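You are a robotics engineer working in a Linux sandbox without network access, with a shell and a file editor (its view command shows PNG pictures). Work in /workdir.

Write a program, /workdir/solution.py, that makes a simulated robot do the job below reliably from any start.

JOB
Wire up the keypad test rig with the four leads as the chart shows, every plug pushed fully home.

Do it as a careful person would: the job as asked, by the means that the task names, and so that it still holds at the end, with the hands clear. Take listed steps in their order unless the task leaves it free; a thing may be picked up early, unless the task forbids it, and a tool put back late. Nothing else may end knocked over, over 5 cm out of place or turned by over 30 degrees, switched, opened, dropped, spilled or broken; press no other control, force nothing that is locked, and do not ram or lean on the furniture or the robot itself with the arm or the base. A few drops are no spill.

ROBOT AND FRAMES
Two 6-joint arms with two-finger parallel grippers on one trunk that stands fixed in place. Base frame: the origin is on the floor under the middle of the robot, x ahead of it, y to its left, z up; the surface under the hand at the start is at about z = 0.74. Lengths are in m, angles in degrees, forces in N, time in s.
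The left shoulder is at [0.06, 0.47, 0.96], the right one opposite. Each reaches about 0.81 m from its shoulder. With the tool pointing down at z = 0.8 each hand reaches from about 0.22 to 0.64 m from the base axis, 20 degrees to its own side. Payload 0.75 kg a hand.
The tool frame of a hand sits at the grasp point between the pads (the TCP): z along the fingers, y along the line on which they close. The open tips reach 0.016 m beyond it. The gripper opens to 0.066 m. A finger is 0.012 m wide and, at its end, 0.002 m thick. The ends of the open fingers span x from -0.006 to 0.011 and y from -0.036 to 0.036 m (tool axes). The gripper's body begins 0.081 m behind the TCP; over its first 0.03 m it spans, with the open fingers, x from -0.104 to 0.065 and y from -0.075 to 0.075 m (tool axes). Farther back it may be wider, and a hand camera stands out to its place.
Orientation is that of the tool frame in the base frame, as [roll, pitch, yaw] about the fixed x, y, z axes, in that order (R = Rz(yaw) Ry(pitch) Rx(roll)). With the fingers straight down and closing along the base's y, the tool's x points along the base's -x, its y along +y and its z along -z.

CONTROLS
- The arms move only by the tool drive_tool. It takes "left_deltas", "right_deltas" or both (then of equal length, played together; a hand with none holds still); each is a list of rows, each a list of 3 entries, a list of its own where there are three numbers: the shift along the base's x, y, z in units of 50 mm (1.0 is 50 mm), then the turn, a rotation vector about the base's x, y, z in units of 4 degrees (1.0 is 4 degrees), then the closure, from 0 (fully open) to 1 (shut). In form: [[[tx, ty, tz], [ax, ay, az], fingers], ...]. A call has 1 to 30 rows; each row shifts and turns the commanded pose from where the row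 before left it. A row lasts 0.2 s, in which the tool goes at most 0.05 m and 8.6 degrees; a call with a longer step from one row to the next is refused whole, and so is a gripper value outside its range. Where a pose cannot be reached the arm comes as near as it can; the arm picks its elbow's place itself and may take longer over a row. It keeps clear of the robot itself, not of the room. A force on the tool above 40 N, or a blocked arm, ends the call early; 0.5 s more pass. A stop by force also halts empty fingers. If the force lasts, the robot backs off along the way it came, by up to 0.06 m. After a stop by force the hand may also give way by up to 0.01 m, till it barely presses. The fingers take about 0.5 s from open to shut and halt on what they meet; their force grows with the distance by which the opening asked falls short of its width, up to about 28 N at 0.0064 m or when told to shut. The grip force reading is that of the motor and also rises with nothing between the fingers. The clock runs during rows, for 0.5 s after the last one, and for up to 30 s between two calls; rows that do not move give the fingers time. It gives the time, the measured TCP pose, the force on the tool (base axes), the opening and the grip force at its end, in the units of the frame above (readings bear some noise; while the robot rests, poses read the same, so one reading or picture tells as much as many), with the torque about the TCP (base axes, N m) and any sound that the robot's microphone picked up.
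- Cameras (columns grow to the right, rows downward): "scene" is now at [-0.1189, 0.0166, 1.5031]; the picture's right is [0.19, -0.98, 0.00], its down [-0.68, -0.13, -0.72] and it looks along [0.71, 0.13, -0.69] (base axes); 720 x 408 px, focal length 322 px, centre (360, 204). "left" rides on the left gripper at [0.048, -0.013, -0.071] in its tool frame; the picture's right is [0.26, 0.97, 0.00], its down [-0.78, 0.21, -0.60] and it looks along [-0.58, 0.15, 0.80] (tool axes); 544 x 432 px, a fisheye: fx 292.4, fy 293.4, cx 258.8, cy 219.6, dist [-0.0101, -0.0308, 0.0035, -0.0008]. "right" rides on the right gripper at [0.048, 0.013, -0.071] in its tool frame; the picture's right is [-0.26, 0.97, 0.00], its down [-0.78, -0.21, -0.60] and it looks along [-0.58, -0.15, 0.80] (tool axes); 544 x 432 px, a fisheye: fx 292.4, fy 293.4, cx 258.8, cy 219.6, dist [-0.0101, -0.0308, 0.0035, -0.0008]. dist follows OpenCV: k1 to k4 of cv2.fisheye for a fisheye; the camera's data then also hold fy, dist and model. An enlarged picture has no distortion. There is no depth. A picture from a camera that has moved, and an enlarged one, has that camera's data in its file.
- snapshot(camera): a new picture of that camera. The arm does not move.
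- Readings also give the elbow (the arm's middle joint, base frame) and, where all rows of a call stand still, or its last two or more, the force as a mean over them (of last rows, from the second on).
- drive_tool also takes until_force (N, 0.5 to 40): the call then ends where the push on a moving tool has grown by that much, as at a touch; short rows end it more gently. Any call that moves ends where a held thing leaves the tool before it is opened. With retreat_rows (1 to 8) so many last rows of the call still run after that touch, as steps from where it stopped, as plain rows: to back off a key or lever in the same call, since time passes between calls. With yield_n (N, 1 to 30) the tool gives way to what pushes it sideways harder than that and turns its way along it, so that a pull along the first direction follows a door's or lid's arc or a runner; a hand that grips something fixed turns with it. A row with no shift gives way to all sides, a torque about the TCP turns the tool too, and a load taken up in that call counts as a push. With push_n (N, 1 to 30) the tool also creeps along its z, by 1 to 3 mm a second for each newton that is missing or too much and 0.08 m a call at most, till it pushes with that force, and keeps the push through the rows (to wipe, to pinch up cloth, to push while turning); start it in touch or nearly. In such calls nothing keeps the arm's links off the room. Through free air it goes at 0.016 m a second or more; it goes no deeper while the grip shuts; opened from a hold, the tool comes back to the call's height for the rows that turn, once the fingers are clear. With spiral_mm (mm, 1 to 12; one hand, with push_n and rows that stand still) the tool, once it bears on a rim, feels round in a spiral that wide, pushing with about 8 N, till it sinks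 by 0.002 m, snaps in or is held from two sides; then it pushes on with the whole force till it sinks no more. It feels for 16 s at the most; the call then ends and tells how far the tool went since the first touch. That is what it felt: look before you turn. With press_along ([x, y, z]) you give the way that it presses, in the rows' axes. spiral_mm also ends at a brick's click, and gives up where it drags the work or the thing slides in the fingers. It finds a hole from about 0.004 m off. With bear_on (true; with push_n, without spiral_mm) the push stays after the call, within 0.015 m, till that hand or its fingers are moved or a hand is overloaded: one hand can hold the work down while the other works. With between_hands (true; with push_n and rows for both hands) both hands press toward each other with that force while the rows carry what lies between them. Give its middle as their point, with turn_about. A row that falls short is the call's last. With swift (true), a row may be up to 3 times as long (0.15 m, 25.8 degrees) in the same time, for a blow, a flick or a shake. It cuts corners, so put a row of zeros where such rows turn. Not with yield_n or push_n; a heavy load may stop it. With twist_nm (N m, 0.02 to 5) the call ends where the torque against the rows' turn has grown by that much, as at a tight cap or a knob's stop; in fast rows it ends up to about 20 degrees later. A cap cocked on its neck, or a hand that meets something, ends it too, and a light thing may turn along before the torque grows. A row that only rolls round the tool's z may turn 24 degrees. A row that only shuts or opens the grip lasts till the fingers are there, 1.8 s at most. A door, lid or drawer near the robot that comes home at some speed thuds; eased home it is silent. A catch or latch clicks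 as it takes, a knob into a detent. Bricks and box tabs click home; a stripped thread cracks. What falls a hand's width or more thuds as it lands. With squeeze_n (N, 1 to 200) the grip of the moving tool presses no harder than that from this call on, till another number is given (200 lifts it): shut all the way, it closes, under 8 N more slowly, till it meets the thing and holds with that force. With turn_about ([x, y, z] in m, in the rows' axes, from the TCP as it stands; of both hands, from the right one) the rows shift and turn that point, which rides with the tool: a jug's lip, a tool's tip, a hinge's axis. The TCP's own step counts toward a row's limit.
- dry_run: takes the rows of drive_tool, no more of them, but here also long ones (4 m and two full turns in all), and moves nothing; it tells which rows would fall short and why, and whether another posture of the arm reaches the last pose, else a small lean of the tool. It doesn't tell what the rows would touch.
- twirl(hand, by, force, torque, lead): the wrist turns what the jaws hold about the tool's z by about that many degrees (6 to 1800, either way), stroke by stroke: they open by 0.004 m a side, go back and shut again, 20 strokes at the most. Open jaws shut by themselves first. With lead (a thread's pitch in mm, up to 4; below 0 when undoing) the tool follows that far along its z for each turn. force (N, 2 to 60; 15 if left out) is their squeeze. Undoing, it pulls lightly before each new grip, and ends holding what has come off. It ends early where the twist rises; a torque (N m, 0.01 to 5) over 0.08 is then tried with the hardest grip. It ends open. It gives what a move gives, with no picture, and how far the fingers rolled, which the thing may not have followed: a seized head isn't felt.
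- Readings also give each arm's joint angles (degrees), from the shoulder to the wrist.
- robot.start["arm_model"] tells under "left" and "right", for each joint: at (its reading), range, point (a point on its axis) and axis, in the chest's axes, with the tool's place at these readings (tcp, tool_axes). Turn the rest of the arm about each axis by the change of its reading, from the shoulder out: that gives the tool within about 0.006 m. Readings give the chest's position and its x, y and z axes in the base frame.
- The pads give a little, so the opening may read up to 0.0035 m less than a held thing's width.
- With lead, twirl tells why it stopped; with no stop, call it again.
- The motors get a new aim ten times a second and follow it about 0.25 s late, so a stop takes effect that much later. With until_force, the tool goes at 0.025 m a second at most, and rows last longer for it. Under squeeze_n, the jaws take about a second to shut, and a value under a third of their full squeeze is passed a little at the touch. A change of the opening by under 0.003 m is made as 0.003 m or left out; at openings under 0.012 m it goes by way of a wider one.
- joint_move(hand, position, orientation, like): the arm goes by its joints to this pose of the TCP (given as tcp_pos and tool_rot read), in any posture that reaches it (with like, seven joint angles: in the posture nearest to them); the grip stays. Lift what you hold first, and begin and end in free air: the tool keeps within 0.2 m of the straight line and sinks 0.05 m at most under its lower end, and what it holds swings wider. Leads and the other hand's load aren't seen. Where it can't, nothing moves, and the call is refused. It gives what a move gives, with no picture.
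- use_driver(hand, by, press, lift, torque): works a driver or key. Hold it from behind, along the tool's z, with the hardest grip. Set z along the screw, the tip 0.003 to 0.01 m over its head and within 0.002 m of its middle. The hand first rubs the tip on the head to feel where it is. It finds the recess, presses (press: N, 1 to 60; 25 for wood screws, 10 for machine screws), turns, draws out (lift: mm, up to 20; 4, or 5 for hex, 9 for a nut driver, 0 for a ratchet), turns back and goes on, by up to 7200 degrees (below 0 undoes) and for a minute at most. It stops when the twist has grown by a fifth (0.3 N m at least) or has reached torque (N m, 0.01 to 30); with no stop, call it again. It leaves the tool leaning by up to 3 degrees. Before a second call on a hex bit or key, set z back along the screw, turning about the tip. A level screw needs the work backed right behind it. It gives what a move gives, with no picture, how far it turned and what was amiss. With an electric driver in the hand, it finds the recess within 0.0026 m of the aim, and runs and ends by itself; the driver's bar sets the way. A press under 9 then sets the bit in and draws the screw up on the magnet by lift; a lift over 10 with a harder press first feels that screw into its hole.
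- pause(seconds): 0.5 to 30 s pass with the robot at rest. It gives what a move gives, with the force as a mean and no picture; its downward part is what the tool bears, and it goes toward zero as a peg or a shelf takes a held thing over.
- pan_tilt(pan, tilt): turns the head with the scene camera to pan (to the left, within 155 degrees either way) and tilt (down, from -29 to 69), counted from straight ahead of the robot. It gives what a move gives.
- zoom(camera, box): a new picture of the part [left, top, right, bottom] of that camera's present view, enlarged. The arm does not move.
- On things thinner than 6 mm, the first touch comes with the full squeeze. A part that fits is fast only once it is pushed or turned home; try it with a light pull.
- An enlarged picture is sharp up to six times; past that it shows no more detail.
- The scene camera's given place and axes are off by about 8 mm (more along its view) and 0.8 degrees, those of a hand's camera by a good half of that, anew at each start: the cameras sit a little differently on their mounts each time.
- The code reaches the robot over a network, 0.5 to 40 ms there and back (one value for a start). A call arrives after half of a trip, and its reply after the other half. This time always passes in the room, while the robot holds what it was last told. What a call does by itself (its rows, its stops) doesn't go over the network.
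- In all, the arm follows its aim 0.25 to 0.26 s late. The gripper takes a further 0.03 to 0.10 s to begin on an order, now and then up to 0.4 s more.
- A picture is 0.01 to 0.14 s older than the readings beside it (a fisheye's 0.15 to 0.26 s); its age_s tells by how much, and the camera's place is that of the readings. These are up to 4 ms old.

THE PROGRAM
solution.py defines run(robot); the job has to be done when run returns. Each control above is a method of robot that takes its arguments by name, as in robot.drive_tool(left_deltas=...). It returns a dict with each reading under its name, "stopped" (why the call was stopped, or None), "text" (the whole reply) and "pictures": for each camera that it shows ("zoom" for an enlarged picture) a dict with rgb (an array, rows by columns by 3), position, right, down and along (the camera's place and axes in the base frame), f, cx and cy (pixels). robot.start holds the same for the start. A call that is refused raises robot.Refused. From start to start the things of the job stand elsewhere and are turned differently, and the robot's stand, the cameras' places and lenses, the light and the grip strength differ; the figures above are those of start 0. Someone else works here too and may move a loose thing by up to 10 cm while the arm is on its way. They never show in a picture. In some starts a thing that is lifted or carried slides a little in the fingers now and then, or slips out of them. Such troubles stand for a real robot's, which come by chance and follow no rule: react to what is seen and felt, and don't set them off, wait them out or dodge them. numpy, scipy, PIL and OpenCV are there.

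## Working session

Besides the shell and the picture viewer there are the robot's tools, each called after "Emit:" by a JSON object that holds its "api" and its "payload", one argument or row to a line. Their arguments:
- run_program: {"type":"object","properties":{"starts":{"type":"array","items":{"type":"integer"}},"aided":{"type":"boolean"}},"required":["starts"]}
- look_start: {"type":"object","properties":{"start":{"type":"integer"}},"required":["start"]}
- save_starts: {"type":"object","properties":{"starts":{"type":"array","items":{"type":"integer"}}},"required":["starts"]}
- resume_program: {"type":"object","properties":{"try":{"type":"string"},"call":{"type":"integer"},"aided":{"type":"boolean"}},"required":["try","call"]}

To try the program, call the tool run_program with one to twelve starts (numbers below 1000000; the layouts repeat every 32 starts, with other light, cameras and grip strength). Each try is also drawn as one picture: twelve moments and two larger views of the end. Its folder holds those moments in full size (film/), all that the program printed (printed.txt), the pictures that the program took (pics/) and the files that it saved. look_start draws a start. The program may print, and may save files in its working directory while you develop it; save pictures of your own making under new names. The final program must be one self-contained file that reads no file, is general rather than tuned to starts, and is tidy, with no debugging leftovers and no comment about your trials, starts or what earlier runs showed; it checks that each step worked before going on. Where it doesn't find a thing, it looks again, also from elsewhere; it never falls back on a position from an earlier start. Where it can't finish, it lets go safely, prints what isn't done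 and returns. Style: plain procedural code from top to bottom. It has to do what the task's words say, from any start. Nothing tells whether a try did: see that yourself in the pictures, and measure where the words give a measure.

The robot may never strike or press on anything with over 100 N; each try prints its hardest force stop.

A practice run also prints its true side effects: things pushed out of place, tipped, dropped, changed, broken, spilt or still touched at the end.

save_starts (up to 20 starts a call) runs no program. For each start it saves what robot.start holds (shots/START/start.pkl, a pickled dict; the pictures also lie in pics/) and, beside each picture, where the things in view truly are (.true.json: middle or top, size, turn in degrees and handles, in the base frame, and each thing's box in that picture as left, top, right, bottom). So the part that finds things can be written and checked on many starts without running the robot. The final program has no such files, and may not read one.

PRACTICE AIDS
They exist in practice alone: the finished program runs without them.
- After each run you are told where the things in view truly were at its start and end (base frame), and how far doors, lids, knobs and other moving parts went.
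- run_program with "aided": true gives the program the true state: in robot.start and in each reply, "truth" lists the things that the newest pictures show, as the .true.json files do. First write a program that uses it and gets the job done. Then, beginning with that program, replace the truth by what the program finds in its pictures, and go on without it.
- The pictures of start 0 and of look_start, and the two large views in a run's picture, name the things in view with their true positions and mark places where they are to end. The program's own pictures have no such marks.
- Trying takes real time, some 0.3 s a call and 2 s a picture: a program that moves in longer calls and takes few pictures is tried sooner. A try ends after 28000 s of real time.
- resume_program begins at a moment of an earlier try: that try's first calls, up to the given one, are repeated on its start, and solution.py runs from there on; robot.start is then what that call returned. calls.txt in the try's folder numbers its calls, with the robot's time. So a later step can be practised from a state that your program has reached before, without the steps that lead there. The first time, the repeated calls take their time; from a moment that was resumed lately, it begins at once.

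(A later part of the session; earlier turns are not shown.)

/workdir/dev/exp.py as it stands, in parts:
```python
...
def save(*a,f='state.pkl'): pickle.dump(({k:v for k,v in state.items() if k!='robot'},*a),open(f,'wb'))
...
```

```bash
cd /workdir/runs; cat 091_*/printed.txt | head; cmp /workdir/solution.py 091_start287/solution.py && cmp /workdir/solution.py 089_start241/solution.py && echo same; grep -n "stop" 091_start272/calls.txt | head; grep -c "" /workdir/solution.py; grep -n "open(\|print(\|truth\|\.save\|imwrite" /workdir/solution.py; grep -n "#" /workdir/solution.py | head -60; python - <<'E'
from PIL import Image, ImageDraw
import glob
ds=sorted(glob.glob('091_start*'))+sorted(glob.glob('089_start*'))
m=Image.new('RGB',(4*480,5*272))
for k,d in enumerate(ds):
    i=Image.open(sorted(glob.glob(d+'/pics/*.png'))[-1]).convert('RGB').resize((480,272))
    ImageDraw.Draw(i).text((4,4),d,fill='white')
    m.paste(i,(k%4*480,k//4*272))
m.save('/tmp/e.png')
E
```

```text
same
1718
920:def footprint(plug, rear, front, half):
1605:            others = np.maximum(others, footprint(plug, -BODY, PLUGS[other]["pin"], 0.005))
1606:    clutter = np.max([others] + [footprint(plug, -BODY, PLUGS[colour]["pin"], 0.005) for plug in plugs[colour]], axis=0)
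1621:        own = (scores[colour] > 0.3) * (1 - footprint(plug, -0.055, 0.02, PLUGS[colour]["half"][0] + 0.004))
1705:            print("Not done: the boxes or the chart could not be made out, so nothing is wired.")
1709:        print("Stopped, since the robot refused a call:", refusal)
1718:                print(f"Not done: the {colour} lead is not home in {name}.")
19:# Log chroma (red-green, blue-yellow) of each lead against the bench top.
21:# Plug frame: origin in the front of the body, x toward the tip, y across, z up.
224:# Rig frame: origin on the fixture's front, midway along its row of sockets; x into the boxes, z up.
229:# Middle, width, top, paint, ink, and the print (text, left, right, top, bottom in mm from the middle).
246:# Places of the sockets on the chart, in widths of its blue panel from that panel's middle.
404:# The map of the bench has a cell for each mm: rows run back from the box fronts, columns from left to right.
408:BENCH_FRONT = 0.284  # this far before the boxes the bench ends, and the floor shows
495:        if tip[0] < 0.004 or tip[1] > 0.39:  # otherwise it sits in a socket
505:STIFFNESS = np.array([85, 210, 300, 50, 50, 40])  # N m / rad
508:WRIST = np.array([0.0, 0.0, -0.2])  # in the tool frame
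510:# All that is known so far; the entries named in OWN are those of the hand in use.
611:    # Near half a turn, the side on which the wrist's joint now stands settles which way round a heading counts.
676:OVER_BENCH = {"left": 0.35, "right": -0.1}  # y at which a hand has the bench below it
847:    # The leftmost socket has little print around it, so it isn't the one to begin with.
856:BENCH_MIDDLE = -0.14  # x in the rig frame
860:# Rail, camera, motor with wrist, and sensor housing: lower and upper corners in the tool frame.
950:        cost = askew if askew < 23 else 100 + abs(askew - 90)  # failing the narrow sides, the broad ones
1229:DETENT = 0.005  # the last stretch, which takes the firm push
1230:FIRM = 21  # N, the hardest push on a plug
1231:LOOSE = 0.002  # a plug that stands out farther no longer holds
1348:        # A tip that met the box early tells what the camera can't: how far off the box is along the line of sight.
1380:POOR = 9  # a step that costs more is done only when a closer look finds no better one
1445:        # The plug goes the last stretch tip first, so that its cable trails straight behind it.
1567:    if shared and tried(colour, "shared") < 3:  # the other lead would be dragged along
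1574:    if state["reading"]["stopped"]:  # a stop halts the fingers too
1577:    for height in (0.006, 0.013):  # a cable that crosses another may stand off the bench
1610:    # Seated plugs would hem in the loose ones that lie just before them.
1617:        if hauling:  # this comes before all else, lest the lead slide off the bench
1660:            # First comes a lead that the others must not link with, then a begun one, then those near the boxes.
```

View /tmp/e.png

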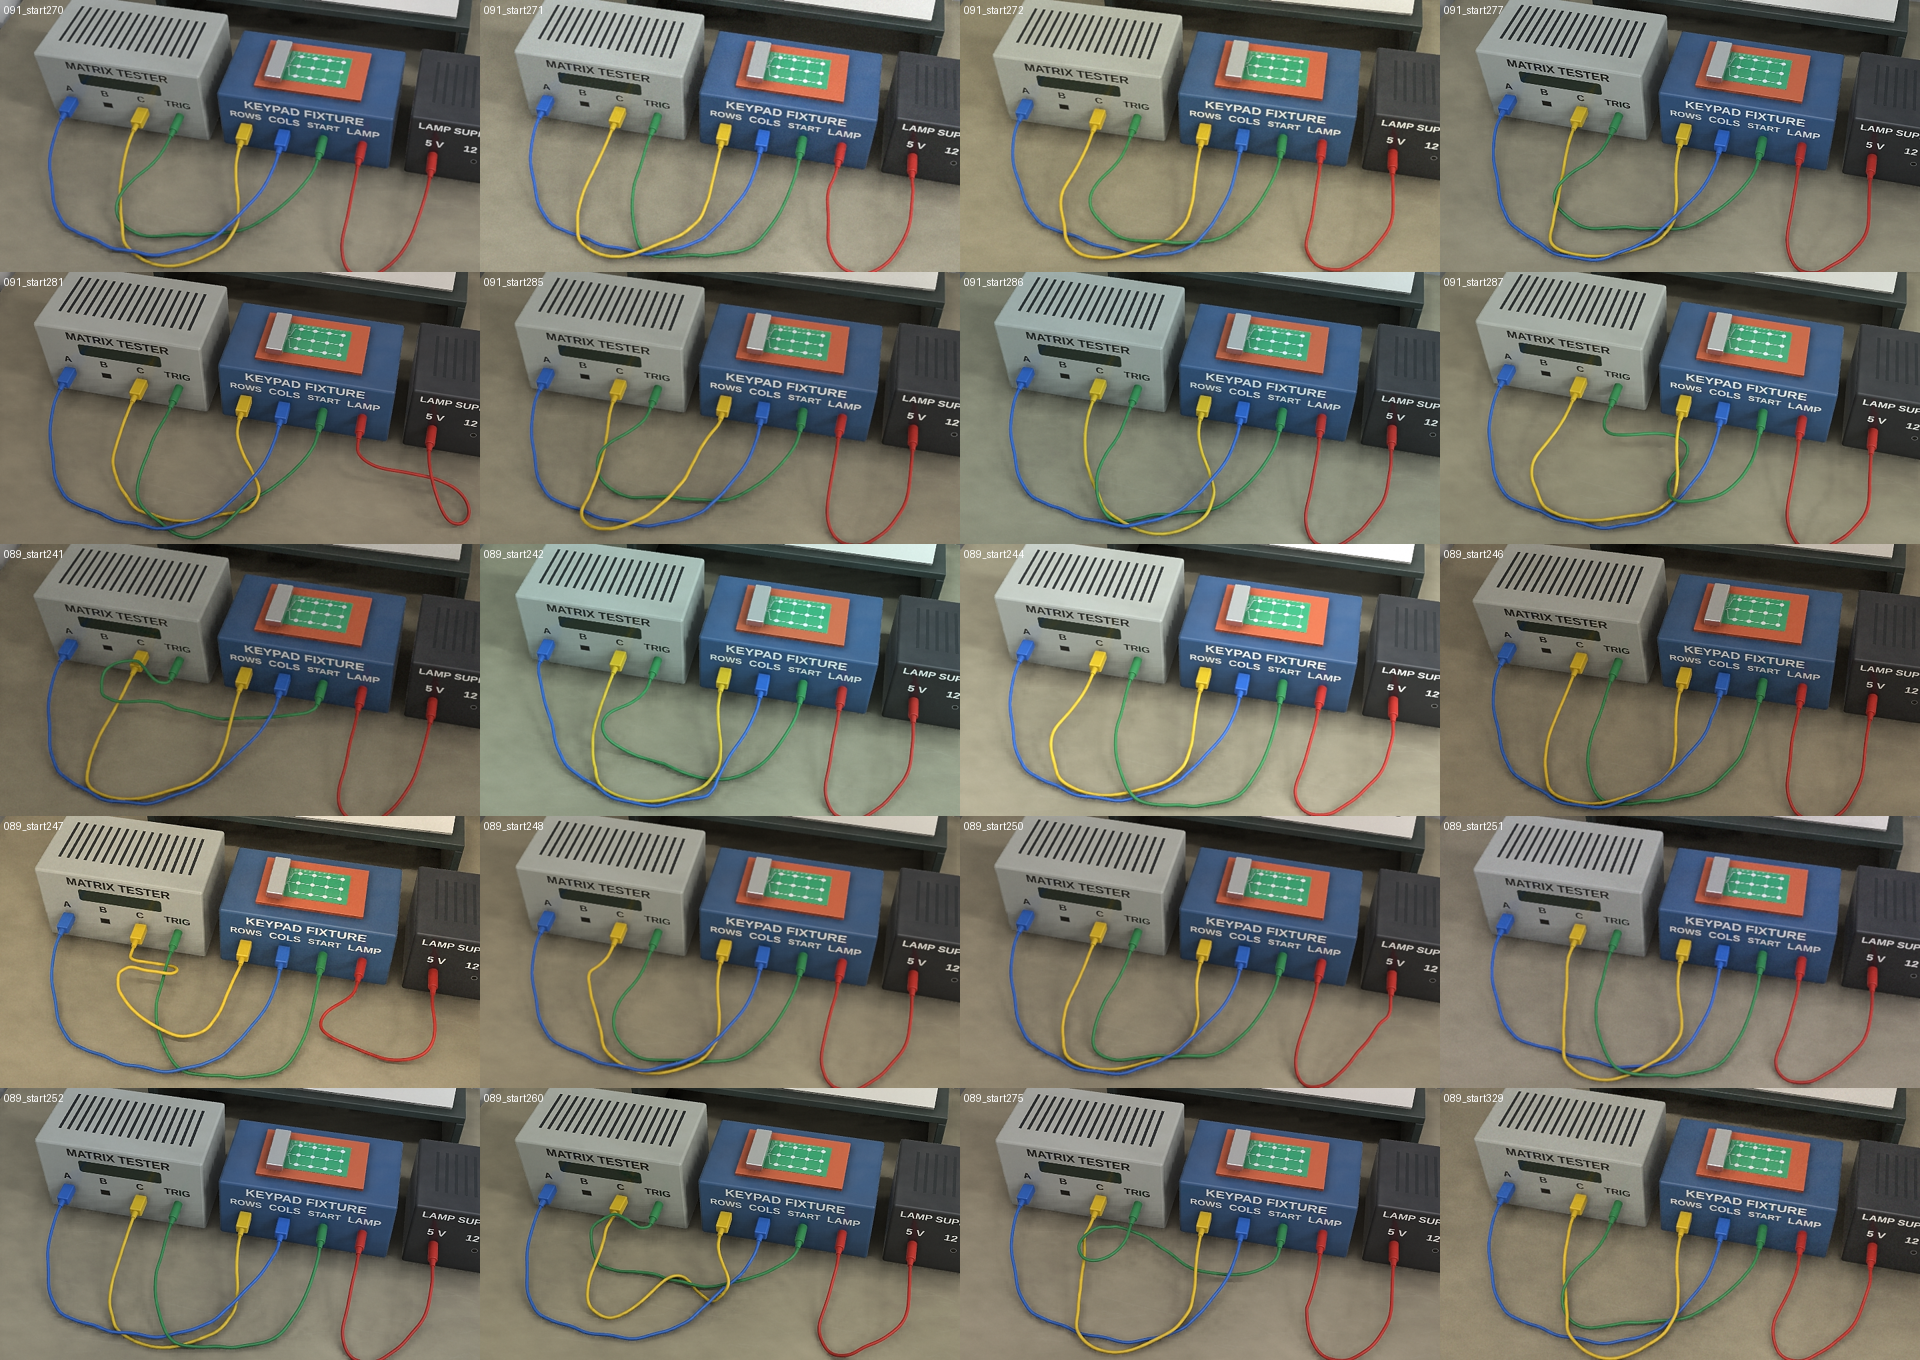

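View /workdir/runs/091_start272/film.png

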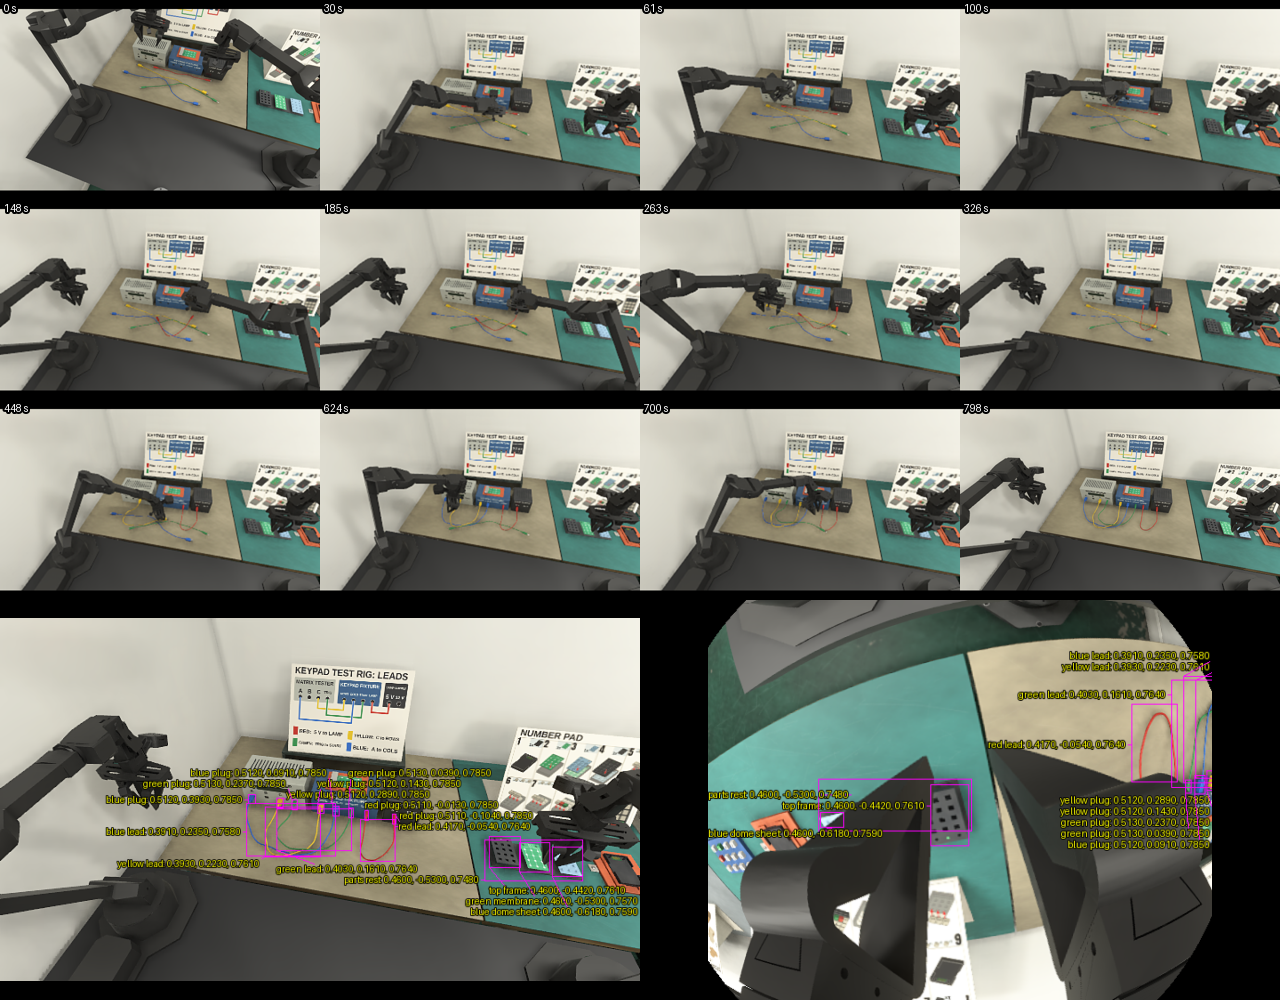

